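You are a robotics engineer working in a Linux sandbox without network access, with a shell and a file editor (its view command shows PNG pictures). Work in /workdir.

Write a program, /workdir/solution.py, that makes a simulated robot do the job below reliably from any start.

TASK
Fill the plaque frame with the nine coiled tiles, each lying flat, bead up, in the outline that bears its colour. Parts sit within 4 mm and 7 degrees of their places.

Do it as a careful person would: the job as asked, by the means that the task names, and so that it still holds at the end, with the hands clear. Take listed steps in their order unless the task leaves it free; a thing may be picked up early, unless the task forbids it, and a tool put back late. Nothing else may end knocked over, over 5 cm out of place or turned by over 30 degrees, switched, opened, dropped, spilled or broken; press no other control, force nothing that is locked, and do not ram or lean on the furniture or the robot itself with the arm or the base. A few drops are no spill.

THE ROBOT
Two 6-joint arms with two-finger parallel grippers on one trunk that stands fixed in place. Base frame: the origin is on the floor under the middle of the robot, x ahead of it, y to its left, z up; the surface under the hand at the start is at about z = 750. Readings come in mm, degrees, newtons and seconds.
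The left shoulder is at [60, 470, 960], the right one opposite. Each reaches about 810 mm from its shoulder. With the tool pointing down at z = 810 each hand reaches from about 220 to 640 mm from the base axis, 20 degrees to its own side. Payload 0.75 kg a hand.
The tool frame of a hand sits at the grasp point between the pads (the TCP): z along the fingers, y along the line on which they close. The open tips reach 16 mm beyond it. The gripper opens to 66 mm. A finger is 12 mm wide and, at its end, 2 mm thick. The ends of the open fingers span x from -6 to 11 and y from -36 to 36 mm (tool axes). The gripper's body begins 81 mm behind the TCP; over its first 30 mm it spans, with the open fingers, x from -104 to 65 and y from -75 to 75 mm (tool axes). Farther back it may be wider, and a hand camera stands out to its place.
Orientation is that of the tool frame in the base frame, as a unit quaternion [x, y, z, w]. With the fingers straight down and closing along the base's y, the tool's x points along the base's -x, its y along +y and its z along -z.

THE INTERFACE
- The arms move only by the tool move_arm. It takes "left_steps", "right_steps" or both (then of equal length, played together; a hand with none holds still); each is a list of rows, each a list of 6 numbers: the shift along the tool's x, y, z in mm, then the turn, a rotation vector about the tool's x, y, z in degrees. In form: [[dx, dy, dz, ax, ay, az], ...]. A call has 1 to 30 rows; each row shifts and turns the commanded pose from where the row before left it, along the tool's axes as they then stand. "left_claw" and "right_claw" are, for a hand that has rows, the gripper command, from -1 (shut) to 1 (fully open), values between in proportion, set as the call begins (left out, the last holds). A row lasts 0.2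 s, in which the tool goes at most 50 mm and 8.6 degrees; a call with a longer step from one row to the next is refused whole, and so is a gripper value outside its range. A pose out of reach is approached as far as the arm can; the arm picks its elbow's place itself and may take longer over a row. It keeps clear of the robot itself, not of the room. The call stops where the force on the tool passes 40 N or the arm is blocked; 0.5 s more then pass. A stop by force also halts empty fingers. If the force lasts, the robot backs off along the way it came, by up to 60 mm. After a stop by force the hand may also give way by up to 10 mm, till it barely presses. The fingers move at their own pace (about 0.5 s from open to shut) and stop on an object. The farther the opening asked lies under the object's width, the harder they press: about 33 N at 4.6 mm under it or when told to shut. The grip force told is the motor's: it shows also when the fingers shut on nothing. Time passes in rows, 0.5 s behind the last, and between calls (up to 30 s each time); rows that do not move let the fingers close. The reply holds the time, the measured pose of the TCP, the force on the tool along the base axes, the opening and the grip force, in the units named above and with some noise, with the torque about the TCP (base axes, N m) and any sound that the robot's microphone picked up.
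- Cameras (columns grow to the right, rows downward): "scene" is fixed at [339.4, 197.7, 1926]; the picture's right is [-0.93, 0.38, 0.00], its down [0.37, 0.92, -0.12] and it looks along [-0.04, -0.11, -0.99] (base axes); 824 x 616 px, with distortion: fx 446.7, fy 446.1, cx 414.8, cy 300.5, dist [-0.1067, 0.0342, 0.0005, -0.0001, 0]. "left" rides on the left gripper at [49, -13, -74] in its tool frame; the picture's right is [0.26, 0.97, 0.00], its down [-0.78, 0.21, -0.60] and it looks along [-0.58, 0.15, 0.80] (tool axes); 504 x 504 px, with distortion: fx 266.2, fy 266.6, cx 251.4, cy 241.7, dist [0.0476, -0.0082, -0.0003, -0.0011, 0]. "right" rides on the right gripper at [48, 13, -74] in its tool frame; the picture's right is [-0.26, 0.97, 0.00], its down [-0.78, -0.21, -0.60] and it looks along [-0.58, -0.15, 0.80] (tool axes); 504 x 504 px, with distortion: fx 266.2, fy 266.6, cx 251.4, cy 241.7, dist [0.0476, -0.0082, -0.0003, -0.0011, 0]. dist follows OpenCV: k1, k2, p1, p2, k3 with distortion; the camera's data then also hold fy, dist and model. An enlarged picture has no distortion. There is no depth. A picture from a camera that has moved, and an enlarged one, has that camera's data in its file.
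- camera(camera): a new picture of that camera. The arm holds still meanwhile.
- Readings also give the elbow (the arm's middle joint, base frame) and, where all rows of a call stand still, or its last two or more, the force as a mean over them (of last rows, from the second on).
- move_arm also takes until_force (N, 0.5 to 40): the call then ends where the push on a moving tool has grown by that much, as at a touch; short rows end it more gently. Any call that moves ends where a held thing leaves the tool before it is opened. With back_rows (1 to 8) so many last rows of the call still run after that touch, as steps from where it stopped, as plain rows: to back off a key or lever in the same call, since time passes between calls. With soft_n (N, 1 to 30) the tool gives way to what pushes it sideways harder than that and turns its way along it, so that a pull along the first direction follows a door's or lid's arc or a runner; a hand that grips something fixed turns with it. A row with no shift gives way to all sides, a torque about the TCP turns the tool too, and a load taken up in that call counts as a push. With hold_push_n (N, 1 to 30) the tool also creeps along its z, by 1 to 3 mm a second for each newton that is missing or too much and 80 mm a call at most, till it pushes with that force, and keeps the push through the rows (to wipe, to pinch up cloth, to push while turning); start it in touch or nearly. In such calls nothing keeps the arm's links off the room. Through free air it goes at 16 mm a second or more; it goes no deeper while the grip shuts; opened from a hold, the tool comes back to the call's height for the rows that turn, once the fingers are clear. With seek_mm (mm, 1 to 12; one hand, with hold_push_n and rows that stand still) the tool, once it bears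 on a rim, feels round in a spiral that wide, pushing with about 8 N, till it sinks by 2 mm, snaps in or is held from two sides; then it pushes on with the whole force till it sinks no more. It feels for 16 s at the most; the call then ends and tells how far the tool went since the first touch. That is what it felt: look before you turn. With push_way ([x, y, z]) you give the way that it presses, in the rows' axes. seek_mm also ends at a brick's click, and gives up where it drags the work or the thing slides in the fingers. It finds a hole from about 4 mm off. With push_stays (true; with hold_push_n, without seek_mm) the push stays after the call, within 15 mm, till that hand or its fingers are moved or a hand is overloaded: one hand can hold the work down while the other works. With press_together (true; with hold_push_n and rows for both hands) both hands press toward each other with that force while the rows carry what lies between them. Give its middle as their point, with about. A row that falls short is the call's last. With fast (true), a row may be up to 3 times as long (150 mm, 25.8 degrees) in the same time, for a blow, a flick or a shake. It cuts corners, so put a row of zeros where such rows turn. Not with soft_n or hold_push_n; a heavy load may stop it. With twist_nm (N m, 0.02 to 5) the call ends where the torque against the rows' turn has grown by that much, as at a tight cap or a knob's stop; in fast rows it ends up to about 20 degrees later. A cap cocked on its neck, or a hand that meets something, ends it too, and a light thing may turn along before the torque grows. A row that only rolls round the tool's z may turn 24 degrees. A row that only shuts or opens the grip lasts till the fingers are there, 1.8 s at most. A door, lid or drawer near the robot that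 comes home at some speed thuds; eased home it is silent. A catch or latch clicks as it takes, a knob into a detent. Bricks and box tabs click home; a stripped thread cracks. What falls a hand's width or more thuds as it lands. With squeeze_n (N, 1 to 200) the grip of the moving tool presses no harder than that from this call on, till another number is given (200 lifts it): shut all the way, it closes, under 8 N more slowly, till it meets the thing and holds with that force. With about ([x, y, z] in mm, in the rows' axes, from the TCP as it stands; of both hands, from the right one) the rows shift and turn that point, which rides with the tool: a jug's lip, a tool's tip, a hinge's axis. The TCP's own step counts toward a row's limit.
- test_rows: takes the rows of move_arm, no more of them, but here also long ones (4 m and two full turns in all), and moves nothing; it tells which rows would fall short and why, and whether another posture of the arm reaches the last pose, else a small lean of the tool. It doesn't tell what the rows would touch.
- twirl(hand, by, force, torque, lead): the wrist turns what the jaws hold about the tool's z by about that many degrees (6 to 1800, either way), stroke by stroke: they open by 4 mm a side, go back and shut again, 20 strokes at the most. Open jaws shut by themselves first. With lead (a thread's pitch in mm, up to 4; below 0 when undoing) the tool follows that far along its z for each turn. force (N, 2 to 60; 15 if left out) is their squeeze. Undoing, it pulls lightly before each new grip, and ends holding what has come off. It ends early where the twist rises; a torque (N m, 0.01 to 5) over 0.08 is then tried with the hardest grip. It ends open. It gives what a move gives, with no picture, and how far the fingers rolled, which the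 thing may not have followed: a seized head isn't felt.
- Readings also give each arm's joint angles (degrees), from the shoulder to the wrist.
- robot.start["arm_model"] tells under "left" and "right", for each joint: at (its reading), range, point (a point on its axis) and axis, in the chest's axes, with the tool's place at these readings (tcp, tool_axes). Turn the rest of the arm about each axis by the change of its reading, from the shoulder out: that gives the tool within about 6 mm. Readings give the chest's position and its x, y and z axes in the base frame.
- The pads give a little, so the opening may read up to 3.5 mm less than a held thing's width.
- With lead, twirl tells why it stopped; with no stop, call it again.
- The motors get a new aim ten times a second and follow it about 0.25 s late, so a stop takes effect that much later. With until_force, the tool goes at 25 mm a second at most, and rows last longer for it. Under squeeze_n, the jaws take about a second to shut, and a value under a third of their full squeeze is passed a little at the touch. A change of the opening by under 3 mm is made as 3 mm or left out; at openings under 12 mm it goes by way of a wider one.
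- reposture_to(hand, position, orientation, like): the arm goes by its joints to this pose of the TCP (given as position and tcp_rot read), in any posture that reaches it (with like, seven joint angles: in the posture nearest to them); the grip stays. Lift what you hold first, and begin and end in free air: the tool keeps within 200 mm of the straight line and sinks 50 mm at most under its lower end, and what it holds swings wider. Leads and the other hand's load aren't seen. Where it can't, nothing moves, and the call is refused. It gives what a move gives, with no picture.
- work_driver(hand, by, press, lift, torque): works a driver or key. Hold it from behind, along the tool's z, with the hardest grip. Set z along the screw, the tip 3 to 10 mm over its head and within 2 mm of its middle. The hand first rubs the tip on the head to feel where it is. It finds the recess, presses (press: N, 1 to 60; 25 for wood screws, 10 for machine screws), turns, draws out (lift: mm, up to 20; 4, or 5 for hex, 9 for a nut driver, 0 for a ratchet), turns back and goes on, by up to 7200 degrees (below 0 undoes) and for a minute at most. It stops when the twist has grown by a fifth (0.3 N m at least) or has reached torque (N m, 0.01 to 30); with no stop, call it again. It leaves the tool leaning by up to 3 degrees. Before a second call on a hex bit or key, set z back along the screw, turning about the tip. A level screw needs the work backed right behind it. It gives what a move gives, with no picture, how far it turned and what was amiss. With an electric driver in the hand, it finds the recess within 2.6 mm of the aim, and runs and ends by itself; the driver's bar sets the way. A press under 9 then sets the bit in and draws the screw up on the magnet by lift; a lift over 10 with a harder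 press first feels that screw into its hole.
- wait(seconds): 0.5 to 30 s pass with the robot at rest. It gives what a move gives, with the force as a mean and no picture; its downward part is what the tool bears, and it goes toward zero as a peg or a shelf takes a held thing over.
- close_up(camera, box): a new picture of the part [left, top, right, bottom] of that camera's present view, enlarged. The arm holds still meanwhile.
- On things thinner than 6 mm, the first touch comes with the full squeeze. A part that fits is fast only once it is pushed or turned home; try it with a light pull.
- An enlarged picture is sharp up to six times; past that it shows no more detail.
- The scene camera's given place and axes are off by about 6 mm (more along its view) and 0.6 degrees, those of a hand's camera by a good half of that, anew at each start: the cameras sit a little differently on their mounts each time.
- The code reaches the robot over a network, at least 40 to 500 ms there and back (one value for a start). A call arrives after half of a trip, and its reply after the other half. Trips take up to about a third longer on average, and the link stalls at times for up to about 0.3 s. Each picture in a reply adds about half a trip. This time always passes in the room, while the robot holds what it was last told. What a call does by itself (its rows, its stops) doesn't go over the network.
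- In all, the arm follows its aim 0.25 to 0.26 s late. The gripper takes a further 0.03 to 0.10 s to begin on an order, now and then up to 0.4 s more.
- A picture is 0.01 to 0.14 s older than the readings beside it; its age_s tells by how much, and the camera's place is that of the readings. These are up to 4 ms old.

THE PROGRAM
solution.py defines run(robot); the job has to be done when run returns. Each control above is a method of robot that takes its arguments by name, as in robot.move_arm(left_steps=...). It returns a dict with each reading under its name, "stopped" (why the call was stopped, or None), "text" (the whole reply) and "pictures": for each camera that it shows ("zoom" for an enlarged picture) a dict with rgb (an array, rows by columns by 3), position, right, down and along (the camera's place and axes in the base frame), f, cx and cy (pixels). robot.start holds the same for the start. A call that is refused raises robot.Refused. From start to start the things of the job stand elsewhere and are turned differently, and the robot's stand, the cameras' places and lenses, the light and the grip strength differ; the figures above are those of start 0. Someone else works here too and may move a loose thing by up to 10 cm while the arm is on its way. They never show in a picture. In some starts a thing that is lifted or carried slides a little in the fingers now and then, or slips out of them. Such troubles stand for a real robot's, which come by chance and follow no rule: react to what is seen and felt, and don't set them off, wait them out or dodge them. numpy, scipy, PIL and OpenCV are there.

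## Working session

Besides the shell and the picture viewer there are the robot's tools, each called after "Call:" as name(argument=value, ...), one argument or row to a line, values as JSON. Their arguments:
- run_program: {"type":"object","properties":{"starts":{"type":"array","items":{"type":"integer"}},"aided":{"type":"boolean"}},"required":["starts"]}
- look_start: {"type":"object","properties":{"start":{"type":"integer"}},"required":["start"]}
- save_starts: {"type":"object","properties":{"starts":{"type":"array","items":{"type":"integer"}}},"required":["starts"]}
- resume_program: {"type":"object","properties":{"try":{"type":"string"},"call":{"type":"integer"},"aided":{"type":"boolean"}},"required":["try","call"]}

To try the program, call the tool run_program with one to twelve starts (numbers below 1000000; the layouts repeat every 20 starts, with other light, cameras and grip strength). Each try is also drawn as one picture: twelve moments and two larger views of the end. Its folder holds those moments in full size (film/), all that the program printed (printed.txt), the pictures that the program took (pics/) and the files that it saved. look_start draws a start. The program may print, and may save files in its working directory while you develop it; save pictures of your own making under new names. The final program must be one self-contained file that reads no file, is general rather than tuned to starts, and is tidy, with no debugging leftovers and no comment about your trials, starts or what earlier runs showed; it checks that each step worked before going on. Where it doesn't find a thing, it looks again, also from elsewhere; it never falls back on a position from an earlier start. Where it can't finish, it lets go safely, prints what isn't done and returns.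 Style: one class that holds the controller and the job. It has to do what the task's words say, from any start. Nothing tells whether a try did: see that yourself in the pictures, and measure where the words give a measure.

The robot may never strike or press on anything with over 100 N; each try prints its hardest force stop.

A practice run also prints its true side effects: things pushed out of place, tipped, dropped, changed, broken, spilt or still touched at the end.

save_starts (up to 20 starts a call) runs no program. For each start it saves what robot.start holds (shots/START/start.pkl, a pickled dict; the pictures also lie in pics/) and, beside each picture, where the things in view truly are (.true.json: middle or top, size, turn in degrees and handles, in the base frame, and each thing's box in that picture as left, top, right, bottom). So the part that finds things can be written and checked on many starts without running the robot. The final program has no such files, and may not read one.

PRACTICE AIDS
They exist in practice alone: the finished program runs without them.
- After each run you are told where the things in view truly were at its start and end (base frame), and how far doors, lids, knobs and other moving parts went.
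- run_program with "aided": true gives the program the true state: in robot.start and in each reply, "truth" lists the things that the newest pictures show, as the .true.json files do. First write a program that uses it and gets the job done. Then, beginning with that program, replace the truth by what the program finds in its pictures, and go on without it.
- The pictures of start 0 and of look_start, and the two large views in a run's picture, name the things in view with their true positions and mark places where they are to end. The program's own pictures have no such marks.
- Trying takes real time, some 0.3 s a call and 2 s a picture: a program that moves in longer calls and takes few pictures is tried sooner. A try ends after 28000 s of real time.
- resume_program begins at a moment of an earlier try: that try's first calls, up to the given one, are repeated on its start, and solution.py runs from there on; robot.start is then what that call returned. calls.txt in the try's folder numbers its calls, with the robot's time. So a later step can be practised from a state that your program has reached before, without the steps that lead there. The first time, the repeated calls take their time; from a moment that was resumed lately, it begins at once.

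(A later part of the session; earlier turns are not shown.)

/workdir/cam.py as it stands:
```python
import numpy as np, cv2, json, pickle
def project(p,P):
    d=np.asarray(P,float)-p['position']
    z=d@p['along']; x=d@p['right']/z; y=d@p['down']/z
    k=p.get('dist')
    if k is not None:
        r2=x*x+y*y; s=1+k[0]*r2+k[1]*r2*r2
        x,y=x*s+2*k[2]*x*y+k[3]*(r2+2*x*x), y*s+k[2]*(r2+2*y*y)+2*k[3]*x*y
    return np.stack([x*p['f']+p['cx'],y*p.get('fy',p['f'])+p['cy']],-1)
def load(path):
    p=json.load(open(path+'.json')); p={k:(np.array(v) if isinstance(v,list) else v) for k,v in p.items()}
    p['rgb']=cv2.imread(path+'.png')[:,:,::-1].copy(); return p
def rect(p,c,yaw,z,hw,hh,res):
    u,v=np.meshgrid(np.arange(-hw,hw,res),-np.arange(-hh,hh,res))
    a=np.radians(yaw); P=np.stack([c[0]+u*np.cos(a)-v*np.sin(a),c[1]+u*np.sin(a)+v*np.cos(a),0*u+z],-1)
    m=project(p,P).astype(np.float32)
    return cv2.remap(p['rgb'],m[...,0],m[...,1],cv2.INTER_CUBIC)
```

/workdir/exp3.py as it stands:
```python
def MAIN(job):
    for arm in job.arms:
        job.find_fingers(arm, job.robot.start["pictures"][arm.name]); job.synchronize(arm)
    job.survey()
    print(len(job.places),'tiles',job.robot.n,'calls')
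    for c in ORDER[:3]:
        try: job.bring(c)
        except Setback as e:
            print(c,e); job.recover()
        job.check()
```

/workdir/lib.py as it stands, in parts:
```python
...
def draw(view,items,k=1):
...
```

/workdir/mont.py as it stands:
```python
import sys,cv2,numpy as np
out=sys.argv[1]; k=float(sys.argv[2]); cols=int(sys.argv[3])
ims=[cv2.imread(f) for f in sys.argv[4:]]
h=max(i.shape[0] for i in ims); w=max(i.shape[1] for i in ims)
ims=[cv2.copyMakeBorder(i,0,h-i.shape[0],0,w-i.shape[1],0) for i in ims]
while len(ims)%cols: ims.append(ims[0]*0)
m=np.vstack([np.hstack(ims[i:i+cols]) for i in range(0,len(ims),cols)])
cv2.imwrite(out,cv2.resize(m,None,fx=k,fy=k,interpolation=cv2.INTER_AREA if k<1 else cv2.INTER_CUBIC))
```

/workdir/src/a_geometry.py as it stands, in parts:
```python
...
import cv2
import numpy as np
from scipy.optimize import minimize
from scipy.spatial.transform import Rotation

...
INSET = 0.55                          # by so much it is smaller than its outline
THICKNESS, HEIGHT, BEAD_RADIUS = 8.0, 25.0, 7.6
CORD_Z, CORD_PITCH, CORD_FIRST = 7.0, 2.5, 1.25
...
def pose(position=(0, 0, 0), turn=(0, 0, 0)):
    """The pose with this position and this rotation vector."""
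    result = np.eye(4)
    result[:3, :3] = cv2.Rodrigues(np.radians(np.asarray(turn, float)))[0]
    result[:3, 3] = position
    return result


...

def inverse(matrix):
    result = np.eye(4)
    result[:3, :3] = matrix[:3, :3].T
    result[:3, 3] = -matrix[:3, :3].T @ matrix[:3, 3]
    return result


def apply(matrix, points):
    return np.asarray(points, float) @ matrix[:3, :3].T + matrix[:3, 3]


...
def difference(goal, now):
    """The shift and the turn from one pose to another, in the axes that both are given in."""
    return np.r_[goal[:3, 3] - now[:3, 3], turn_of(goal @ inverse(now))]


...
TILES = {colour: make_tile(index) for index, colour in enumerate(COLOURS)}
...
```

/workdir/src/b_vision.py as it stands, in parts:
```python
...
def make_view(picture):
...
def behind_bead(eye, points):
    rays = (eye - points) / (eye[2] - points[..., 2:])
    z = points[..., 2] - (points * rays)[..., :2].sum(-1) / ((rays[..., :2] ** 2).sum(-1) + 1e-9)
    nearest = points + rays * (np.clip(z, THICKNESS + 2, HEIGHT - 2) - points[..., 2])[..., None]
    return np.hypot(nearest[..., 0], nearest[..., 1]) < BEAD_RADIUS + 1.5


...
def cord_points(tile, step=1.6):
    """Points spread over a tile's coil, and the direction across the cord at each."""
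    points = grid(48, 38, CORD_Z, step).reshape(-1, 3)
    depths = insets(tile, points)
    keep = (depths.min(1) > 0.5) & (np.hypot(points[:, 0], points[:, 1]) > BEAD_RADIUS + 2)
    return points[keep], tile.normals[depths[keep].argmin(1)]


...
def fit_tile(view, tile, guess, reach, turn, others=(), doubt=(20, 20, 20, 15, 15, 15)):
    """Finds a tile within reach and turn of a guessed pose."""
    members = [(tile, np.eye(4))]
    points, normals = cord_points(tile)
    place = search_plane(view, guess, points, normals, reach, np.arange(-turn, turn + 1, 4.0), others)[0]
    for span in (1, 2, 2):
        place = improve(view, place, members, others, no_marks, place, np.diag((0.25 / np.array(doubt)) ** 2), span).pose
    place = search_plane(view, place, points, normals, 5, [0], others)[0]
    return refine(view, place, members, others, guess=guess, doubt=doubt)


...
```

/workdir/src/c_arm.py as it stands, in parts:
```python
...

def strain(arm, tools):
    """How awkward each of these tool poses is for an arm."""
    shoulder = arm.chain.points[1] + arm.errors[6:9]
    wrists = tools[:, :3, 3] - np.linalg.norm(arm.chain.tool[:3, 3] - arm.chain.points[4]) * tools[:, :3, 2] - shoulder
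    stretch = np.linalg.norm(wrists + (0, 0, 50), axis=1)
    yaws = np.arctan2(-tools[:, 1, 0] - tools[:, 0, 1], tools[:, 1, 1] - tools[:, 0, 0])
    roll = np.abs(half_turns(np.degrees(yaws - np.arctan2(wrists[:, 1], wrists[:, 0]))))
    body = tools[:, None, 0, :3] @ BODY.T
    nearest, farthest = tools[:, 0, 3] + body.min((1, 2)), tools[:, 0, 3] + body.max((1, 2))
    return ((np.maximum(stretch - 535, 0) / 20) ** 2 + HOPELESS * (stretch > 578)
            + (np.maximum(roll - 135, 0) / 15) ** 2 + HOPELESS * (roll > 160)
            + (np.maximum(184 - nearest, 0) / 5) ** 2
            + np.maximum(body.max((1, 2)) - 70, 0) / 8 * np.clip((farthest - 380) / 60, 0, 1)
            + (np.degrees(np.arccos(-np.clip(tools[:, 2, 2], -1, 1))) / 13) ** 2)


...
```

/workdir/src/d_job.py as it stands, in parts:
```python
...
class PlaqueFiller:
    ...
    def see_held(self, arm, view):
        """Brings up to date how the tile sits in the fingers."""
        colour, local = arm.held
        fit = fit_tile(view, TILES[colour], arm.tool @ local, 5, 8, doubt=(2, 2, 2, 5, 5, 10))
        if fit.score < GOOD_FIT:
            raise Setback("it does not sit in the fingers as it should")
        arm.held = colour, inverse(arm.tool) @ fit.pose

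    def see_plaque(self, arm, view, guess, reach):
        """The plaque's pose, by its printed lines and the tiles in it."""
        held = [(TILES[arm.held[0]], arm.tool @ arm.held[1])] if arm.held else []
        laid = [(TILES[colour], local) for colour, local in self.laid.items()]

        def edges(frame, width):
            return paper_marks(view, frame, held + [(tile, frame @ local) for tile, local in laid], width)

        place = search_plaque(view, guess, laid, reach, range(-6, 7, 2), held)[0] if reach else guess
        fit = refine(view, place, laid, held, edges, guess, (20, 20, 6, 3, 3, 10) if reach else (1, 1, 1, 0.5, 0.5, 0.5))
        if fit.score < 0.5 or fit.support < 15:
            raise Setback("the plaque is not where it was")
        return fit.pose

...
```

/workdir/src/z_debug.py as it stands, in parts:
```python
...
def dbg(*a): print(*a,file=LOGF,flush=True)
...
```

Call:
resume_program(
  try="010_start0",
  call=23,
  aided=true,
)

```text
start 0: the program ran to its end; ended at 58 s after 1 calls; force stops 0; side effects: wp pink is still touched; wp pink does not stay where it was left; picture: runs/014_start0/film.png
truly, at the start (base frame, mm): plaque frame middle [351.0, 87.0, 758.0], turned -93.0 degrees; coiled tile middle [384.0, 549.0, 771.0], turned -123.0 degrees; coiled tile middle [249.0, -325.0, 770.0], turned 18.0 degrees; coiled tile middle [384.0, 263.0, 770.0], turned 76.0 degrees; coiled tile middle [424.0, -155.0, 770.0], turned -164.0 degrees; coiled tile middle [250.0, 484.0, 770.0], turned 160.0 degrees; coiled tile middle [435.0, -292.0, 768.0], turned -141.0 degrees; coiled tile middle [220.0, 258.0, 770.0], turned -153.0 degrees; coiled tile middle [278.0, -207.0, 770.0], turned -138.0 degrees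; coiled tile middle [377.0, 384.0, 770.0], turned 91.0 degrees; black ribbon middle [467.0, 101.0, 751.0], its own corners [[447.0, 311.0, 751.0], [447.0, -102.0, 751.0], [517.0, -177.0, 751.0], [488.0, 402.0, 751.0]], 100% lying open; loose twine end middle [523.0, -491.0, 752.0]; fully wound handle middle [535.0, -305.0, 754.0], turned -22.0 degrees; tile board middle [325.0, -208.0, 754.0], turned -90.0 degrees; bare cardboard frame middle [530.0, 75.0, 752.0], turned -95.0 degrees; bare cardboard frame middle [535.0, -55.0, 752.0], turned -82.0 degrees
truly, at the end (base frame, mm): plaque frame middle [351.0, 87.0, 758.0], turned -93.0 degrees; coiled tile middle [384.0, 549.0, 771.0], turned -123.0 degrees; coiled tile middle [249.0, -325.0, 770.0], turned 18.0 degrees; coiled tile middle [384.0, 263.0, 770.0], turned 76.0 degrees; coiled tile middle [424.0, -155.0, 770.0], turned -164.0 degrees; coiled tile middle [250.0, 484.0, 770.0], turned 160.0 degrees; coiled tile middle [435.0, -292.0, 768.0], turned -141.0 degrees; coiled tile middle [220.0, 258.0, 770.0], turned -153.0 degrees; coiled tile middle [278.0, -207.0, 770.0], turned -138.0 degrees; coiled tile middle [399.0, 22.0, 820.0], turned -92.0 degrees; black ribbon middle [467.0, 101.0, 751.0], its own corners [[447.0, 311.0, 751.0], [447.0, -102.0, 751.0], [517.0, -177.0, 751.0], [488.0, 402.0, 751.0]], 100% lying open; bare cardboard frame middle [530.0, 75.0, 752.0], turned -95.0 degrees; bare cardboard frame middle [535.0, -55.0, 752.0], turned -82.0 degrees; twine rosette middle [615.0, -60.0, 753.0], turned -90.0 degrees; tile board middle [325.0, -208.0, 754.0], turned -90.0 degrees; wire stand middle [652.0, 74.0, 787.0], turned to 0.0 degrees (shut 105.0, open 0.0)
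truly, parts that move: loaded glue stick slides from -28 (shut) to 72 (open) mm: 0 at the start, 0 to 0 on the way, 0 at the end; wire stand turns from 105 (shut) to 0 (open) degrees: 0 at the start, 0 to 0 on the way, 0 at the end
[([399.0, 22.0, 820.0], -92.0, 3)]
clock: 57.4
left_position: [405.1, 20.3, 833.8]
left_tcp_rot: [0.733, 0.677, -0.028, 0.052]
left_contact_force: [1.0, -2.2, 2.9]
left_moment: [0.11, 0.05, -0.04]
left_grip_width: 10.4
left_gripper_force: 33.3
left_joint angles: [51.5, 46.7, 0.0, 60.8, 3.0, 66.4, -44.1]
left_elbow: [221.3, 266.8, 1122.1]
right_position: [110.7, -763.9, 1047.2]
right_tcp_rot: [0.641, 0.767, 0.004, -0.006]
right_contact_force: [0.1, 0.4, 0.0]
right_moment: [0.01, -0.01, -0.02]
right_grip_width: 66.1
right_gripper_force: 0.0
right_joint angles: [-80.2, -10.9, 0.0, 104.5, -0.1, 87.3, -0.4]
right_elbow: [60.1, -472.1, 1266.0]
left joints allow a turn about the tool's z of: [130.0, -220.0]
chest position: [-0.1, 0.
```

```bash
cd /workdir && ls runs/010_start0 runs/010_start0/film runs/013_start0/pics; python3 mont.py v/a.png 1 3 $(ls runs/012_start0/pics/*left.png | tail -1) $(ls runs/013_start0/pics/*left.png | tail -1) runs/010_start0/pics/031_left.png
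```

```text
runs/010_start0:
calls.txt
debug.txt
film
film.png
pics
printed.txt
rec.pkl
solution.py

runs/010_start0/film:
00_0s.png
01_9s.png
02_14s.png
03_22s.png
04_28s.png
05_35s.png
06_35s.png
07_41s.png
08_47s.png
09_56s.png
10_68s.png
11_70s.png

runs/013_start0/pics:
033_left.json
033_left.png
```

```bash
cd /workdir && cat > solution.py <<'E'
def run(robot):
    for i in range(5):
        r=robot.camera(camera='left')
        print([(t['centre'],t['yaw'],t['tilt']) for t in r['truth'] if t['name']=='coiled tile' and t['centre'][2]>775])
        if i>1: r=robot.wait(seconds=2); print(r['clock'],r['left_grip_width'],r['left_position'])
E
```

```text
(no output)
```

Call:
resume_program(
  try="010_start0",
  call=23,
  aided=true,
)

```text
start 0: the program ran to its end; ended at 68 s after 8 calls; force stops 0; side effects: wp pink is still touched; picture: runs/015_start0/film.png
truly, at the start (base frame, mm): plaque frame middle [351.0, 87.0, 758.0], turned -93.0 degrees; coiled tile middle [384.0, 549.0, 771.0], turned -123.0 degrees; coiled tile middle [249.0, -325.0, 770.0], turned 18.0 degrees; coiled tile middle [384.0, 263.0, 770.0], turned 76.0 degrees; coiled tile middle [424.0, -155.0, 770.0], turned -164.0 degrees; coiled tile middle [250.0, 484.0, 770.0], turned 160.0 degrees; coiled tile middle [435.0, -292.0, 768.0], turned -141.0 degrees; coiled tile middle [220.0, 258.0, 770.0], turned -153.0 degrees; coiled tile middle [278.0, -207.0, 770.0], turned -138.0 degrees; coiled tile middle [377.0, 384.0, 770.0], turned 91.0 degrees; black ribbon middle [467.0, 101.0, 751.0], its own corners [[447.0, 311.0, 751.0], [447.0, -102.0, 751.0], [517.0, -177.0, 751.0], [488.0, 402.0, 751.0]], 100% lying open; loose twine end middle [523.0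, -491.0, 752.0]; fully wound handle middle [535.0, -305.0, 754.0], turned -22.0 degrees; tile board middle [325.0, -208.0, 754.0], turned -90.0 degrees; bare cardboard frame middle [530.0, 75.0, 752.0], turned -95.0 degrees; bare cardboard frame middle [535.0, -55.0, 752.0], turned -82.0 degrees
truly, at the end (base frame, mm): plaque frame middle [351.0, 87.0, 758.0], turned -93.0 degrees; coiled tile middle [384.0, 549.0, 771.0], turned -123.0 degrees; coiled tile middle [249.0, -325.0, 770.0], turned 18.0 degrees; coiled tile middle [384.0, 263.0, 770.0], turned 76.0 degrees; coiled tile middle [424.0, -155.0, 770.0], turned -164.0 degrees; coiled tile middle [250.0, 484.0, 770.0], turned 160.0 degrees; coiled tile middle [435.0, -292.0, 768.0], turned -141.0 degrees; coiled tile middle [278.0, -207.0, 770.0], turned -138.0 degrees; coiled tile middle [397.0, 22.0, 817.0], turned -82.0 degrees; black ribbon middle [467.0, 101.0, 751.0], its own corners [[447.0, 311.0, 751.0], [447.0, -102.0, 751.0], [517.0, -177.0, 751.0], [488.0, 402.0, 751.0]], 100% lying open; bare cardboard frame middle [530.0, 75.0, 752.0], turned -95.0 degrees; bare cardboard frame middle [535.0, -55.0, 752.0], turned -82.0 degrees; twine rosette middle [615.0, -60.0, 753.0], turned -90.0 degrees; tile board middle [325.0, -208.0, 754.0], turned -90.0 degrees; wire stand middle [652.0, 74.0, 787.0], turned to 0.0 degrees (shut 105.0, open 0.0); glue gun middle [640.0, 131.0, 827.0], turned -78.0 degrees
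truly, parts that move: loaded glue stick slides from -28 (shut) to 72 (open) mm: 0 at the start, 0 to 0 on the way, 0 at the end; wire stand turns from 105 (shut) to 0 (open) degrees: 0 at the start, 0 to 0 on the way, 0 at the end
[([398.0, 21.0, 820.0], -82.0, 3)]
[([398.0, 21.0, 820.0], -82.0, 3)]
[([398.0, 21.0, 819.0], -82.0, 3)]
61.7 10.4 [404.8, 20.6, 831.7]
[([398.0, 21.0, 819.0], -82.0, 3)]
65.0 10.4 [404.4, 20.6, 831.4]
[([397.0, 22.0, 818.0], -82.0, 3)]
68.3 10.4 [404.4, 20.7, 830.4]
```

```bash
cd /workdir && ls runs/011_start0/pics | grep 'left.png' | tr '\n' ' '; cat > t9.py <<'E'
from lib import *
import cam
REC=pickle.load(open('runs/011_start0/rec.pkl','rb'))
recs=[r for r in REC if r[0]=='tile' and r[1][3] is not None]
fs=sorted(glob.glob('runs/011_start0/pics/*_left.png'))[1:]
print(len(recs),len(fs))
ims=[];out=[]
for k in range(5):
    r=recs[2*k+1]; n,camera,lens,hand=r[1]; tile=TILES[r[2]]; place=r[6][0]
    v0=make_view(cam.load(fs[6*k+1][:-4])); P=v0.camera@inverse(camera)@place
    local=None
    for j,tag in enumerate(('open','shut','lifted','moved')):
        v=make_view(cam.load(fs[6*k+2+j][:-4])); v=v._replace(hand=(hand[0],38 if j==0 else 10.4)); tool=v.camera@hand[0]
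        if local is None: local=inverse(tool)@P
        fit=fit_tile(v,tile,tool@local,5,8,doubt=(2,2,2,5,5,10)); L=inverse(tool)@fit.pose
        print(r[2],tag,'%.2f %d'%fit[1:],apply(L,(0,0,16.5)),difference(L,local)[3:]); local=L
        if j in (0,2): ims.append(draw(v,[(tile,fit.pose)],2)[100:560,280:760])
        out.append((r[2],tag,tuple(v),L))
pickle.dump(out,open('held011.pkl','wb'))
cv2.imwrite('v/a.png',cv2.resize(np.vstack([np.hstack(ims[0::2]),np.hstack(ims[1::2])]),None,fx=.8,fy=.8,interpolation=cv2.INTER_AREA))
E
python3 t9.py
```

```text
000_left.png 018_left.png 020_left.png 025_left.png 027_left.png 030_left.png 033_left.png 042_left.png 044_left.png 049_left.png 051_left.png 054_left.png 058_left.png 067_left.png 069_left.png 074_left.png 077_left.png 079_left.png 083_left.png 091_left.png 094_left.png 098_left.png 101_left.png 103_left.png 106_left.png 115_left.png 117_left.png 121_left.png 124_left.png 126_left.png 129_left.png 10 30
pink open 0.85 106 [ 4.72 -0.08 10.24] [ 1.03 -0.63  0.2 ]
pink shut 0.05 61 [ 2.73  0.64 10.26] [ 2.08  1.06 -0.99]
pink lifted 0.10 62 [ 3.05  1.44 10.69] [ 2.22 -1.01  0.51]
pink moved 0.22 63 [ 3.21  2.34 11.55] [ 4.26 -1.01 -0.36]
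green open 0.85 105 [ 4.11 -0.44  8.74] [0.71 0.1  0.08]
green shut 0.16 61 [3.81 0.85 9.15] [ 1.62 -0.65  3.21]
green lifted 0.09 56 [0.45 0.52 8.73] [ 0.93  3.26 -2.69]
green moved 0.12 55 [0.32 0.59 8.79] [ 0.99 -0.02  0.21]
beige open 0.87 113 [ 3.01  2.81 10.96] [-0.09 -0.51  0.  ]
beige shut 0.54 68 [ 0.87 -0.74 12.08] [-3.12 -0.73 -1.66]
beige lifted 0.56 68 [ 0.82 -0.79 12.55] [-0.29 -1.49  0.28]
beige moved 0.59 68 [ 1.02 -0.71 12.81] [ 0.11 -1.32  0.02]
red open 0.85 109 [1.75 0.72 8.73] [ 0.18  0.09 -0.02]
red shut 0.32 62 [2.08 0.22 9.41] [-0.01 -1.43  5.78]
red lifted 0.36 58 [-0.63 -0.48  9.79] [0.3  0.78 0.03]
red moved 0.36 63 [ 2.01  0.6  11.15] [ 2.13 -3.3  -1.7 ]
brown open 0.77 103 [ 6.03 -0.89  7.76] [-1.17 -0.15 -0.29]
brown shut 0.47 72 [ 5.43 -2.14  8.15] [ 0.63 -0.18  0.25]
brown lifted 0.37 78 [ 7.79 -0.06  9.3 ] [ 3.24 -2.98  0.63]
brown moved 0.39 78 [7.81 0.58 9.5 ] [ 1.99 -0.86  0.39]
```

View /workdir/v/a.png

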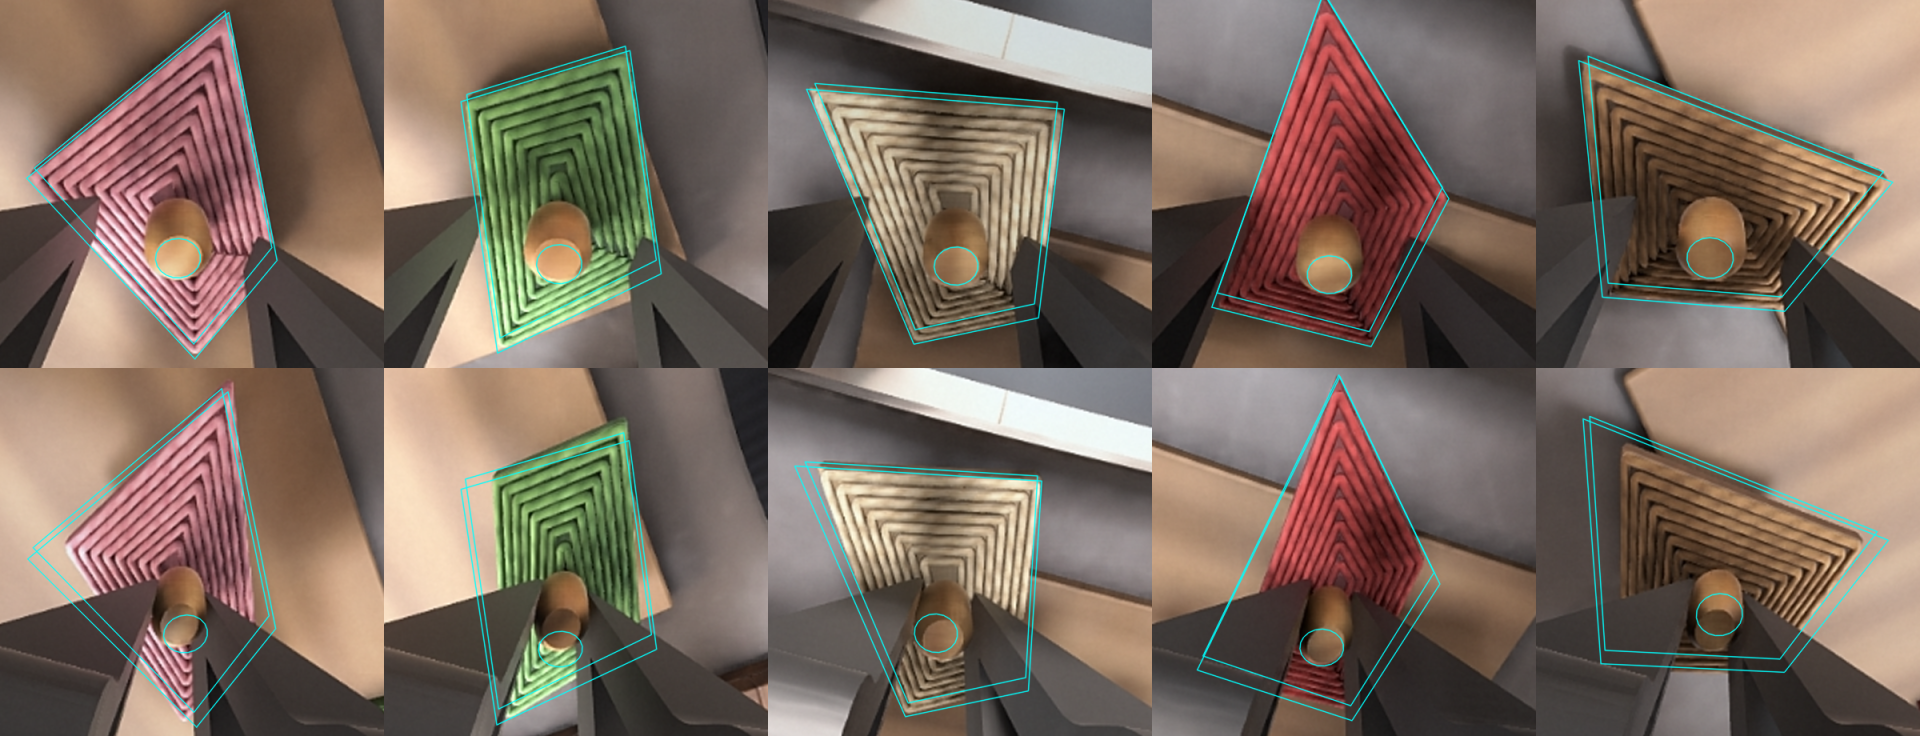

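```bash
cd /workdir && python3 - <<'E'
s=open('src/a_geometry.py').read()
a=s.index('def inverse'); b=s.index('def apply')
s=s[:a]+s[b:]
s=s.replace("import numpy as np\n","import numpy as np\nfrom numpy.linalg import inv as inverse\n")
open('src/a_geometry.py','w').write(s)
E
cat > t10.py <<'E'
from lib import *
H=pickle.load(open('held011.pkl','rb'))
def squash(v,sx,sy,sz,C):
    tool=v.camera@v.hand[0]; D=tool@pose(C)@np.diag([sx,sy,sz,1.])@pose(-np.array(C))@inverse(tool)
    return v._replace(camera=inverse(D)@v.camera)
for k in range(5):
    c,_,v0,L0=H[4*k]; v0=View(*v0); P=v0.camera@v0.hand[0]@L0
    v=View(*H[4*k+1][2]); tool=v.camera@v.hand[0]; L=inverse(tool)@P; B=apply(L,(0,0,16.5)); L[1,3]-=B[1]; B[1]=0
    res=[]
    for sy in np.arange(.68,.97,.04):
        for sx in (1,1.05,1.1,1.16):
            f=fit_tile(squash(v,sx,sy,1,B),TILES[c],tool@L,5,4,doubt=(3,3,1,.5,.5,3)); res.append((f.score,sy,sx,difference(inverse(tool)@f.pose,L)))
    res.sort(key=lambda r:-r[0])
    for r in res[:3]: print(c,'%.2f sy %.2f sx %.2f'%r[:3],r[3])
E
time python3 t10.py
```

```text
pink 0.82 sy 0.80 sx 1.00 [-0.09 -0.04 -0.1   0.    0.03 -1.21]
pink 0.76 sy 0.84 sx 1.00 [-0.71  0.2   0.18  0.05  0.01 -1.61]
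pink 0.75 sy 0.84 sx 1.05 [-1.61  0.12  0.33  0.02  0.02 -1.12]
green 0.81 sy 0.80 sx 1.00 [ 0.07  0.33 -0.28 -0.01  0.03 -0.62]
green 0.69 sy 0.80 sx 1.05 [-0.89  0.62 -0.15 -0.01  0.03 -1.33]
green 0.66 sy 0.84 sx 1.00 [-0.44  0.32  0.7   0.   -0.05 -0.06]
beige 0.86 sy 0.88 sx 1.00 [-0.08  0.08 -0.19 -0.01  0.01  0.2 ]
beige 0.79 sy 0.88 sx 1.05 [-1.09  0.24  0.13 -0.01  0.01  0.21]
beige 0.69 sy 0.92 sx 1.00 [ 1.88 -0.81  1.03 -0.02 -0.06  0.47]
red 0.79 sy 0.80 sx 1.00 [-0.13  0.22  0.4   0.03 -0.01  1.43]
red 0.69 sy 0.76 sx 1.00 [ 0.44  0.14 -0.23 -0.02  0.02  0.39]
red 0.63 sy 0.84 sx 1.00 [ 3.83 -1.02  0.23 -0.01 -0.04  1.74]
brown 0.80 sy 0.80 sx 1.00 [ 0.09  0.25 -0.09 -0.   -0.   -0.48]
brown 0.75 sy 0.76 sx 1.00 [ 0.15 -0.94 -0.04  0.   -0.01 -0.7 ]
brown 0.72 sy 0.80 sx 1.05 [-0.72  0.32  0.17 -0.    0.01 -0.57]
real	1m7.724s
user	1m2.492s
sys	0m4.698s
```

```bash
cd /workdir && cat > t10.py <<'E'
from lib import *
H=pickle.load(open('held011.pkl','rb'))
def squash(v,sx,sy,sz,C):
    tool=v.camera@v.hand[0]; D=tool@pose(C)@np.diag([sx,sy,sz,1.])@pose(-np.array(C))@inverse(tool)
    return v._replace(camera=inverse(D)@v.camera)
for k in range(5):
    c,_,v0,L0=H[4*k]; v0=View(*v0); P=v0.camera@v0.hand[0]@L0
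    for j in (1,2,3):
        v=View(*H[4*k+j][2]); tool=v.camera@v.hand[0]
        if j==1: L=inverse(tool)@P; B=apply(L,(0,0,16.5)); L[1,3]-=B[1]; B[1]=0
        res=[]
        for sy in np.arange(-.03,.031,.01)+(.88 if c=='beige' else .79):
            f=fit_tile(squash(v,1,sy,1,B),TILES[c],tool@L,5,4,doubt=(3,3,1,3,3,3)); res.append((f.score,sy,inverse(tool)@f.pose))
        print(c,j,' '.join('%.3f'%r[0] for r in res),end=' ')
        r=max(res,key=lambda r:r[0]); print('sy %.2f'%r[1],apply(r[2],(0,0,16.5)),difference(r[2],L)[3:])
E
time python3 t10.py; python3 -c "
import json; print(json.load(open('/workdir/shots/0/pics/000_scene.true.json'))['things'][1])"
```

```text
pink 1 0.586 0.679 0.750 0.798 0.824 0.833 0.829 sy 0.81 [4.77 0.02 9.8 ] [ 0.05 -0.06 -1.32]
pink 2 0.558 0.661 0.738 0.782 0.807 0.813 0.804 sy 0.81 [4.94 0.07 9.8 ] [-0.2   0.12  0.5 ]
pink 3 0.543 0.649 0.727 0.773 0.795 0.806 0.797 sy 0.81 [4.93 0.07 9.8 ] [-0.25  0.15  0.54]
green 1 0.563 0.619 0.715 0.778 0.812 0.825 0.819 sy 0.81 [4.04 0.3  8.46] [-0.26 -0.14 -0.31]
green 2 0.579 0.639 0.706 0.767 0.799 0.812 0.806 sy 0.81 [4.02 0.28 8.46] [-0.34 -0.14 -0.4 ]
green 3 0.581 0.639 0.700 0.760 0.792 0.805 0.800 sy 0.81 [4.   0.26 8.47] [-0.42 -0.16 -0.46]
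beige 1 0.738 0.815 0.847 0.858 0.856 0.841 0.732 sy 0.88 [1.74 0.06 9.66] [-0.1   0.26  0.17]
beige 2 0.773 0.827 0.850 0.854 0.847 0.733 0.718 sy 0.88 [1.73 0.08 9.75] [-0.1  -0.03  0.18]
beige 3 0.779 0.836 0.857 0.860 0.852 0.755 0.735 sy 0.88 [1.83 0.1  9.9 ] [-0.07 -0.03  0.13]
red 1 0.726 0.780 0.810 0.822 0.819 0.771 0.690 sy 0.79 [1.18 0.28 8.1 ] [0.79 0.18 1.26]
red 2 0.692 0.753 0.785 0.799 0.801 0.766 0.685 sy 0.80 [1.05 0.4  8.25] [ 1.27 -0.15  1.47]
red 3 0.702 0.770 0.801 0.815 0.814 0.790 0.709 sy 0.79 [1.03 0.12 8.06] [ 0.33  0.05 -0.97]
brown 1 0.754 0.745 0.747 0.785 0.796 0.785 0.655 sy 0.80 [5.45 0.23 7.33] [-0.05  0.26 -0.49]
brown 2 0.752 0.742 0.707 0.781 0.791 0.779 0.643 sy 0.80 [5.45 0.23 7.3 ] [-0.06  0.26 -0.59]
brown 3 0.754 0.742 0.707 0.779 0.786 0.771 0.740 sy 0.80 [5.45 0.19 7.29] [-0.11  0.26 -0.65]
{'name': 'coiled tile', 'centre': [384.0, 549.0, 771.0], 'size': [68.0, 56.0, 25.0], 'yaw': -123.0, 'tilt': 12, 'foot_top_z': [750.0, 792.0], 'box': [437, 469, 462, 496]}
real	0m42.962s
user	0m39.706s
sys	0m2.971s
```

```bash
cd /workdir && python3 - <<'E'
s=open('src/c_arm.py').read()
s=s.replace('''def strain(arm, tools):''','''def squash(arm):
    """How the fingers' squeeze narrows the tile that they hold, as a mapping of the base frame."""
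    return arm.tool @ np.diag([1, np.clip(arm.opening / BEAD_WIDTH, 0.8, 1), 1, 1]) @ inverse(arm.tool)


def strain(arm, tools):''')
open('src/c_arm.py','w').write(s)
s=open('src/a_geometry.py').read()
s=s.replace("THICKNESS, HEIGHT, BEAD_RADIUS = 8.0, 25.0, 7.6","THICKNESS, HEIGHT, BEAD_WIDTH = 8.0, 25.0, 14.0")
open('src/a_geometry.py','w').write(s)
s=open('src/b_vision.py').read()
s=s.replace("BEAD_RADIUS + 1.5","BEAD_WIDTH / 2 + 2").replace("BEAD_RADIUS + 2","BEAD_WIDTH / 2 + 2.5")
open('src/b_vision.py','w').write(s)
s=open('src/d_job.py').read()
s=s.replace('''        fit = fit_tile(view, TILES[colour], arm.tool @ local, 5, 8, doubt=(2, 2, 2, 5, 5, 10))
''','''        view = view._replace(camera=inverse(squash(arm)) @ view.camera)
        fit = fit_tile(view, TILES[colour], arm.tool @ local, 5, 16, doubt=(3, 3, 1.5, 3, 3, 10))
''')
s=s.replace("held = [(TILES[arm.held[0]], arm.tool @ arm.held[1])] if arm.held else []","held = [(TILES[arm.held[0]], squash(arm) @ arm.tool @ arm.held[1])] if arm.held else []")
open('src/d_job.py','w').write(s)
s=open('src/z_debug.py').read()
s=s.replace("            return r\n        return f","""            if k=='camera' and kw['camera']!='scene' and 'truth' in r:
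                c=np.array(r['pictures'][kw['camera']]['position']); ts=[t for t in r['truth'] if t['name']=='coiled tile']
                if ts: t=min(ts,key=lambda t:np.linalg.norm(t['centre']-c-85*np.array(r['pictures'][kw['camera']]['along']))); dbg('  true',t['centre'],t['yaw'],t['tilt'],t['foot_top_z'])
            return r
        return f""")
open('src/z_debug.py','w').write(s)
E
./build.sh exp3.py
```

```text
1300 solution.py
```

Call:
run_program(
  starts=[0],
  aided=true,
)

```text
start 0: the program ran to its end; ended at 190 s after 115 calls; force stops 0; side effects: none; picture: runs/016_start0/film.png
truly, at the start (base frame, mm): plaque frame middle [351.0, 87.0, 758.0], turned -93.0 degrees; coiled tile middle [384.0, 549.0, 771.0], turned -123.0 degrees; coiled tile middle [249.0, -325.0, 770.0], turned 18.0 degrees; coiled tile middle [384.0, 263.0, 770.0], turned 76.0 degrees; coiled tile middle [424.0, -155.0, 770.0], turned -164.0 degrees; coiled tile middle [250.0, 484.0, 770.0], turned 160.0 degrees; coiled tile middle [435.0, -292.0, 768.0], turned -141.0 degrees; coiled tile middle [220.0, 258.0, 770.0], turned -153.0 degrees; coiled tile middle [278.0, -207.0, 770.0], turned -138.0 degrees; coiled tile middle [377.0, 384.0, 770.0], turned 91.0 degrees; black ribbon middle [467.0, 101.0, 751.0], its own corners [[447.0, 311.0, 751.0], [447.0, -102.0, 751.0], [517.0, -177.0, 751.0], [488.0, 402.0, 751.0]], 100% lying open; loose twine end middle [523.0, -491.0, 752.0]; fully wound handle middle [535.0, -305.0, 754.0], turned -22.0 degrees; tile board middle [325.0, -208.0, 754.0], turned -90.0 degrees; bare cardboard frame middle [530.0, 75.0, 752.0], turned -95.0 degrees; bare cardboard frame middle [535.0, -55.0, 752.0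], turned -82.0 degrees
truly, at the end (base frame, mm): plaque frame middle [351.0, 87.0, 758.0], turned -93.0 degrees; coiled tile middle [384.0, 549.0, 771.0], turned -123.0 degrees; coiled tile middle [249.0, -325.0, 770.0], turned 18.0 degrees; coiled tile middle [304.0, 31.0, 771.0], turned -94.0 degrees; coiled tile middle [424.0, -155.0, 770.0], turned -164.0 degrees; coiled tile middle [250.0, 484.0, 770.0], turned 160.0 degrees; coiled tile middle [435.0, -292.0, 768.0], turned -141.0 degrees; coiled tile middle [398.0, 141.0, 770.0], turned -94.0 degrees; coiled tile middle [278.0, -207.0, 770.0], turned -138.0 degrees; coiled tile middle [390.0, 27.0, 771.0], turned -93.0 degrees; tile board middle [325.0, 392.0, 754.0], turned -93.0 degrees; flat glue brush middle [495.0, 620.0, 755.0], turned -92.0 degrees; bare cardboard vase middle [565.0, 470.0, 825.0], turned -90.0 degrees; flat paint brush middle [550.0, 630.0, 755.0], turned -86.0 degrees; red paint pot middle [650.0, 580.0, 773.0], turned -90.0 degrees; cardboard base panel middle [535.0, 250.0, 752.0], turned -87.0 degrees
truly, parts that move: loaded glue stick slides from -28 (shut) to 72 (open) mm: 0 at the start, 0 to 0 on the way, 0 at the end; wire stand turns from 105 (shut) to 0 (open) degrees: 0 at the start, 0 to 0 on the way, 0 at the end
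9 tiles 10 calls
```

```bash
cd /workdir && sed -n '/PLAN pink/,$p' runs/016_start0/debug.txt | cut -c1-200 | sed 's/  */ /g'; ls runs/016_start0/pics | grep png | tr '\n' ' '
```

```text
#11 PLAN pink left take [368. 381. 780. 7. 3. 107.] put [389. 10. 783. -8. 0. -39.] 
 true [377.0, 384.0, 770.0] 91.0 0 [758.0, 783.0]
 #14 fit_tile pink score 0.90 sup 129 [370.6 392.02 758.95 1.07 0.31 88.52] moved [ 3.47 12.97 5.47 2.41 -2.53 -2.46]
 learn left miss [ -3.47 -12.97 -5.47 -2.41 2.53 2.46] -> [ 0.18 -0.26 -0.9 -0.59 0.83 0.15] E [ 0.1 0.6 0. 2.7 0.2 0.4 3.4 -3.9 -0.7 -0.3 0.3 -0. ]
 true [377.0, 384.0, 770.0] 91.0 0 [758.0, 783.0]
 #16 fit_tile pink score 0.90 sup 134 [366.27 379.81 754.06 -0.4 2.04 90.79] moved [-0.86 0.77 0.58 1. -0.79 -0.18]
 learn left miss [ 0.86 -0.77 -0.58 -1. 0.79 0.18] -> [ 0.48 -0.32 -0.32 -0.65 0.53 0.07] E [ 0. 0.7 -0. 3.1 0.2 0.2 4.5 -3.2 -0.7 -0.4 0.4 -0. ]
 steer 22 [-0.26 1.95 -1.71 0.12 -0.05 0.34]
 steer 9 [-0.15 -0.37 0.15 0.14 -0.13 0.33]
 steer 0 [ 0.16 0.91 0.69 0.3 -0.07 0.46]
 grip 0 10.4 [-0.37 -0.07 -0.93 0.34 -0.29 -0.34]
 seat pink [ 0.88 0.88 -0. ]
 true [399.0, 21.0, 820.0] -92.0 3 [805.0, 834.0]
 #24 fit_tile pink score 0.80 sup 58 [400.88 9.36 799.83 1.4 -0.54 -92.73] moved [ 0.07 -4.13 0.64 0.76 -0.87 0.92]
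 held bead [-1.05 0.06 10.8 ]
 search_plaque 0.20 [ 0.3 4.79 0. 0. 0. -0. ]
 #24 plaque score 0.70 sup 104 [346.62 82.89 753.51 -0.27 2.48 -94.46] moved [ 0.36 5.89 -2.49 -0.29 2.47 -0.93]
 learn left miss [-0.36 -5.89 2.49 0.29 -2.47 0.93] -> [-0.14 -1.2 0.32 0.15 -0.13 0.13] E [ 0.3 0.3 -0.2 1.7 -0.2 1.5 -0.9 -5.5 -1.6 -1.3 0.6 -0. ]
 steer 20 [-2.18 -0.9 -0.35 0.15 -0.06 0.33]
 steer 10 [ 0.29 -0.01 0.66 0. 0.1 0.43]
 true [392.0, 28.0, 792.0] -93.0 1 [779.0, 804.0]
 #27 fit_tile pink score 0.80 sup 58 [393.04 11.96 776.08 -0.52 -0.48 -93.01] moved [ 0.09 -0.09 0.17 -0.38 -0.69 0.25]
 held bead [-1.07 -0.06 10.63]
 #27 plaque score 0.86 sup 67 [346.76 78.18 755.8 -0.16 0.17 -93.55] moved [ 0.36 -0.02 0.12 -0.01 0.04 0.1 ]
 steer 5 [ 0.3 1.38 0.6 -0.36 -0.78 0.78]
 steer 1.5 [-0.5 0.34 0.09 -0.27 -0.72 0.54]
 touch [-0.17 0.6 -0.54 -0.16 -0.63 0.89] [-0.2, 0.3, 6.7]
 true [390.0, 27.0, 771.0] -93.0 1 [758.0, 784.0]
 #32 fit_tile pink score 0.81 sup 58 [390.85 11.58 755.4 -0.65 -0.95 -92.52] moved [ 0.06 -0.06 0.11 -0.3 -0.54 0.22]
 held bead [-1.07 -0.16 10.52]
 #32 plaque score 0.83 sup 52 [347.04 78.37 755.71 -0.14 0.16 -93.44] moved [ 0.28 0.19 -0.09 0.02 -0.01 0.11]
 grip 38.0 38.3 [-0.59 -0.53 -1.36 -0.14 -0.24 -0.14]
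 search_plaque 0.92 [ 0. 0. 0. 0. 0. -0.]
 #36 plaque score 0.77 sup 441 [346.22 76.91 755.99 -0.01 0.01 -93.52] moved [-0.03 -0.09 -0.01 -0.01 0.01 0.01]
 #36 fit_tile pink score 0.86 sup 140 [389.53 10.76 755.99 0. 0. -93.19] moved [-0.41 0.7 -0.01 0. 0. -0.59]
#36 LAID {'pink': [-0.2, 0.8, 0.3]}
#37 PLAN green left take [383. 256. 785. -3. 1. 129.] put [298. 17. 783. -0. -0. -11.] 
 true [384.0, 263.0, 770.0] 76.0 0 [758.0, 783.0]
 #39 fit_tile green score 0.89 sup 125 [382.55 251.66 757.53 -0.27 3.88 76.02] moved [-0.37 -0.95 -1.1 2.67 2.69 0.16]
 learn left miss [ 0.37 0.95 1.1 -2.67 -2.69 -0.16] -> [-0.23 0.95 0.98 -2.02 -1.93 -0.18] E [ 0.2 0.2 -0.1 1.8 -0.8 1.3 -2.8 -4.6 -1.5 -1. 1. -0. ]
 steer 22 [-5.55 3.5 -1.46 -0.09 0.49 -0.13]
 steer 9 [ 0.59 1.46 -0.91 0.17 0.74 -0.11]
 steer 0 [ 2.25 -1.47 0.59 0.04 0.41 -0.08]
 grip 0 10.4 [-0.12 -0.1 -0.62 0.16 0.01 -0. ]
 seat green [ 0.74 -0.71 -0. ]
 true [316.0, 29.0, 816.0] -93.0 2 [802.0, 829.0]
 #46 fit_tile green score 0.77 sup 51 [307.85 20.14 800.4 1.14 0.8 -92.38] moved [ 0.71 -2.38 0.04 0.64 0.31 1.34]
 held bead [-2.06 0.06 10.94]
 search_plaque 0.30 [-0.9 4.86 0. 0. 0. 0. ]
 #46 plaque score 0.76 sup 161 [344.76 80.22 755.7 0.46 0.76 -93.7 ] moved [-1.46 3.31 -0.3 0.46 0.76 -0.18]
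 learn left miss [ 1.46 -3.31 0.3 -0.46 -0.76 0.18] -> [ 0.48 -1.18 -0.2 -0.16 -0.34 0.15] E [ 0.1 0.3 -0.3 1.5 -0.9 1.4 -4.8 -6. -1.8 -1. 0.8 -0. ]
 steer 20 [-0.57 0.87 -2.27 0.42 -0.13 0.77]
 steer 10 [ 1.03 -0.73 3.36 0.03 -0.27 0.54]
 true [307.0, 30.0, 794.0] -94.0 1 [781.0, 807.0]
 #49 fit_tile green score 0.77 sup 51 [299.9 20.15 779.64 0.36 -0.02 -93.07] moved [ 0.06 0.02 0. 0.15 -0.02 0.08]
 held bead [-2.1 0.1 10.94]
 #49 plaque score 0.72 sup 104 [346.09 78.46 755.97 0.34 0.11 -93.48] moved [ 0.34 0.37 -0.23 0.18 -0.23 0.18]
 steer 5 [-0.07 -1.22 -0.44 -0.06 -0.16 0.4 ]
 steer 1.5 [-1.03 0.59 -0.36 0.18 -0.05 0.41]
 steer 20 [-0.81 0.68 -0.32 0.06 0.02 -0.06]
 steer 10 [1.6 0.49 0.86 0.14 0.1 0.03]
 true [308.0, 32.0, 790.0] -94.0 1 [777.0, 804.0]
 #56 fit_tile green score 0.77 sup 51 [300.79 21.64 775.95 0.57 0.09 -93.41] moved [ 0.04 0.06 0.02 0.21 -0.08 0.06]
 held bead [-2.11 0.12 10.92]
 #56 plaque score 0.71 sup 103 [346.39 78.51 755.7 0.56 -0.03 -93.4 ] moved [ 0.31 0.04 -0.27 0.21 -0.15 0.08]
 steer 5 [-0.91 -1.54 0.69 0. -0.01 0.04]
 steer 1.5 [-1.03 -0.33 -0.21 -0.01 0.14 -0.02]
 steer 20 [ 1.09 1.15 1.23 -0.09 -0.1 -0. ]
 steer 10 [-0.43 -0. 0.1 -0.07 -0.1 0.03]
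 true [307.0, 31.0, 790.0] -94.0 1 [777.0, 803.0]
 #63 fit_tile green score 0.78 sup 51 [299.05 20.89 775.55 0.64 -0.18 -93.36] moved [ 0.04 0.05 0.04 0.19 -0.12 0.08]
 held bead [-2.11 0.12 10.89]
 #63 plaque score 0.70 sup 99 [346.3 78.56 755.77 0.64 -0.1 -93.4 ] moved [-0.1 0.05 0.08 0.08 -0.07 0.01]
 steer 5 [-0.25 0.5 -0.7 0.02 -0. 0.12]
 steer 1.5 [-0.33 0.21 0.29 0.19 0.02 0.13]
 touch [-0.16 0.5 0.98 0.04 -0.02 0.16] [0.4, -1.2, 5.1]
 true [304.0, 31.0, 771.0] -94.0 0 [758.0, 783.0]
 #68 fit_tile green score 0.76 sup 51 [297.06 21.26 756.12 0.79 -0.18 -93.18] moved [0.18 0.04 0.02 0.12 0.02 0.06]
 held bead [-2.15 0.3 10.87]
 #68 plaque score 0.72 sup 54 [346.95 78.46 755.11 0.75 -0.34 -93.12] moved [ 0.65 -0.1 -0.66 0.11 -0.23 0.28]
 grip 38.0 38.5 [-0.79 -0.5 -0.29 0. 0.08 0.01]
 search_plaque 0.91 [0. 0. 0. 0. 0. 0.]
 #72 plaque score 0.77 sup 376 [346.23 76.9 755.97 -0. -0.01 -93.52] moved [ 0.01 -0.01 -0.03 -0. -0.01 0. ]
 #72 fit_tile pink score 0.85 sup 140 [389.53 10.75 755.99 0. 0. -93.19] moved [-0.01 0. -0.01 0. 0. 0. ]
 #72 fit_tile green score 0.88 sup 129 [296.31 19.51 756. 0. -0. -94.12] moved [ 0.35 -0.56 0. 0. -0. -0.54]
#72 LAID {'pink': [-0.2, 0.8, 0.3], 'green': [-0.1, -0.7, -0.6]}
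#73 PLAN beige left take [225. 246. 780. -1. 19. 50.] put [400. 138. 781. -18. 12. 101.] 
 true [220.0, 258.0, 770.0] -153.0 0 [758.0, 783.0]
 #75 fit_tile beige score 0.89 sup 147 [ 220.38 245.64 757.12 -0.17 -0.53 -152.49] moved [0.13 0.42 2.87 2.35 2.93 0.4 ]
 learn left miss [-0.13 -0.42 -2.87 -2.35 -2.93 -0.4 ] -> [-0.09 -0.31 -2.72 -2.33 -2.92 -0.37] E [ 0.1 0.2 -0.4 1.5 -0.8 1.4 -5. -6.1 -2.1 -1. 0.8 -0. ]
 steer 22 [-4.85 2.95 -1.93 0.19 0.63 -0.15]
 steer 9 [0.2 0.81 0.49 0.27 0.64 0.09]
 steer 0 [ 1.7 -2.48 -1.27 0.07 0.38 0.17]
 grip 0 10.6 [-0.1 0. -0.4 0. -0. 0. ]
 seat beige [-0.81 0.87 0. ]
 true [405.0, 150.0, 815.0] -93.0 1 [802.0, 828.0]
 #82 fit_tile beige score 0.87 sup 63 [406.51 142.08 803.17 -0.02 0.48 -93.49] moved [ 0.34 1.1 0.19 -0.38 0.08 0.08]
 held bead [3.33 0.37 9.17]
 search_plaque 0.25 [-0.07 -1.2 0. 0. 0. -0. ]
 #82 plaque score 0.72 sup 148 [347.95 75.31 760.8 -1.35 0.88 -93.41] moved [ 1.72 -1.59 4.8 -1.35 0.88 0.1 ]
 learn left miss [-1.72 1.59 -4.8 1.35 -0.88 -0.1 ] -> [-0.6 0.19 -1.05 0.35 -0.28 -0.05] E [ 0.2 0.3 -0.1 0.7 -0.9 1.8 -5.3 -7.9 -1.6 -0.6 0.4 -0. ]
 steer 20 [-1.01 0.25 0.07 0.23 0.27 -0.02]
 steer 10 [ 0.65 -0.17 -0.66 0.27 0.27 0.09]
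 true [401.0, 142.0, 790.0] -93.0 1 [777.0, 803.0]
 #85 fit_tile beige score 0.87 sup 63 [401.1 133.93 775.89 -0.21 0.35 -93.38] moved [ 0.02 -0.01 0.06 -0.12 -0.08 -0. ]
 held bead [3.33 0.38 9.11]
 #85 plaque score 0.70 sup 121 [346.83 77.16 756.82 -0.31 0.3 -93.45] moved [-0.01 0.45 -0.23 0.04 0.02 0.02]
 steer 5 [0.9 0.72 0.19 0.06 0.01 0.11]
 steer 1.5 [0.57 1.23 0.28 0.07 0.01 0.11]
 steer 20 [ 0.9 -0.46 0.03 0.03 0.03 0.09]
 steer 10 [-0.82 0.84 -0.5 0.06 0.02 0.11]
 true [400.0, 143.0, 790.0] -93.0 1 [777.0, 803.0]
 #92 fit_tile beige score 0.86 sup 63 [399.78 135.33 775.59 -0.3 0.16 -93.29] moved [ 0.02 -0.01 0. -0.09 -0.1 -0.01]
 held bead [3.33 0.4 9.11]
 #92 plaque score 0.69 sup 122 [346.92 77.02 756.92 -0.27 0.37 -93.44] moved [ 0.09 -0.14 0.1 0.04 0.06 0.01]
 steer 5 [ 0.28 1.51 -0.28 -0.15 -0.18 0.27]
 steer 1.5 [-0.99 -0.39 -0.39 -0.05 -0.16 0.1 ]
 steer 20 [-0.68 -2.02 -0.67 0.29 0.29 -0.2 ]
 steer 10 [-1.2 0.46 0.51 0.24 0.37 -0.3 ]
 true [399.0, 143.0, 791.0] -98.0 1 [778.0, 804.0]
 #99 fit_tile beige score 0.87 sup 64 [399.25 134.92 776.75 0.02 0.42 -98.05] moved [ 0.01 0. -0.23 0.03 -0.22 -4.3 ]
 held bead [3.29 0.43 9.34]
 #99 plaque score 0.67 sup 126 [346.85 77.01 756.92 -0.33 0.34 -93.44] moved [-0.07 -0.01 0.01 -0.06 -0.03 0. ]
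 steer 5 [ 0.34 0.72 1.02 0.26 0.12 -4.47]
 steer 1.5 [ 0.91 1.45 -1.2 0.36 0.2 -4.43]
 steer 20 [-1.27 0.27 -0.48 0.17 0.04 -0.32]
 steer 10 [ 0.79 0.85 -1.02 0.19 0.35 -0.05]
 true [401.0, 143.0, 790.0] -94.0 1 [776.0, 803.0]
 #106 fit_tile beige score 0.87 sup 64 [401.18 135.12 775.45 -0.13 0.57 -93.63] moved [-0. 0.01 -0.06 -0.03 -0.08 -0.11]
 held bead [3.26 0.47 9.39]
 #106 plaque score 0.70 sup 121 [346.78 77.03 756.88 -0.33 0.38 -93.44] moved [-0.07 0.02 -0.04 -0.01 0.04 0. ]
 steer 5 [ 0.45 -0.27 0.1 0.07 0.17 -0.13]
 steer 1.5 [-0.08 0.15 0.69 0.04 0.02 -0.1 ]
 touch [-0.01 0.1 0.55 -0. 0.07 -0.25] [-0.8, 0.8, 4.5]
 true [398.0, 141.0, 771.0] -94.0 1 [758.0, 784.0]
 #111 fit_tile beige score 0.87 sup 64 [398.39 133.4 756.9 -0.3 0.38 -93.63] moved [ 0.05 0.04 -0.02 0.01 -0.01 0.02]
 held bead [3.2 0.44 9.39]
 #111 plaque score 0.78 sup 92 [347.49 77.4 756.66 -0.22 0.44 -93.42] moved [ 0.72 0.37 -0.23 0.11 0.06 0.02]
 grip 38.0 37.4 [-0.68 0.36 -0.25 -0.19 0.09 -0.12]
 search_plaque 0.91 [ 0. 0. 0. 0. 0. -0.]
 #115 plaque score 0.78 sup 309 [346.24 76.91 756. 0. -0. -93.51] moved [ 0.01 0.01 0. 0. -0. 0. ]
 #115 fit_tile pink score 0.85 sup 140 [389.53 10.74 755.99 0. 0. -93.19] moved [-0.01 -0.02 -0.01 0. 0. -0.01]
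 #115 fit_tile green score 0.88 sup 129 [296.31 19.51 756. 0. -0. -94.12] moved [-0.01 -0.01 0. 0. -0. -0. ]
 #115 fit_tile beige score 0.83 sup 150 [397.24 132.68 755.98 0. 0. -93.61] moved [ 0.01 -0.15 -0.02 0. 0. 0.12]
#115 LAID {'pink': [-0.2, 0.8, 0.3], 'green': [-0.1, -0.7, -0.6], 'beige': [0.1, 0.7, -0.1]}
time 192.38937973976135
000_left.png 000_right.png 000_scene.png 006_scene.png 007_zoom.png 008_zoom.png 009_zoom.png 010_zoom.png 012_zoom.png 018_left.png 021_left.png 031_left.png 034_left.png 040_left.png 046_zoom.png 050_left.png 059_left.png 062_left.png 071_left.png 079_left.png 085_left.png 090_zoom.png 094_left.png 102_left.png 105_left.png 113_left.png 121_left.png 129_left.png 135_left.png 140_zoom.png 
```

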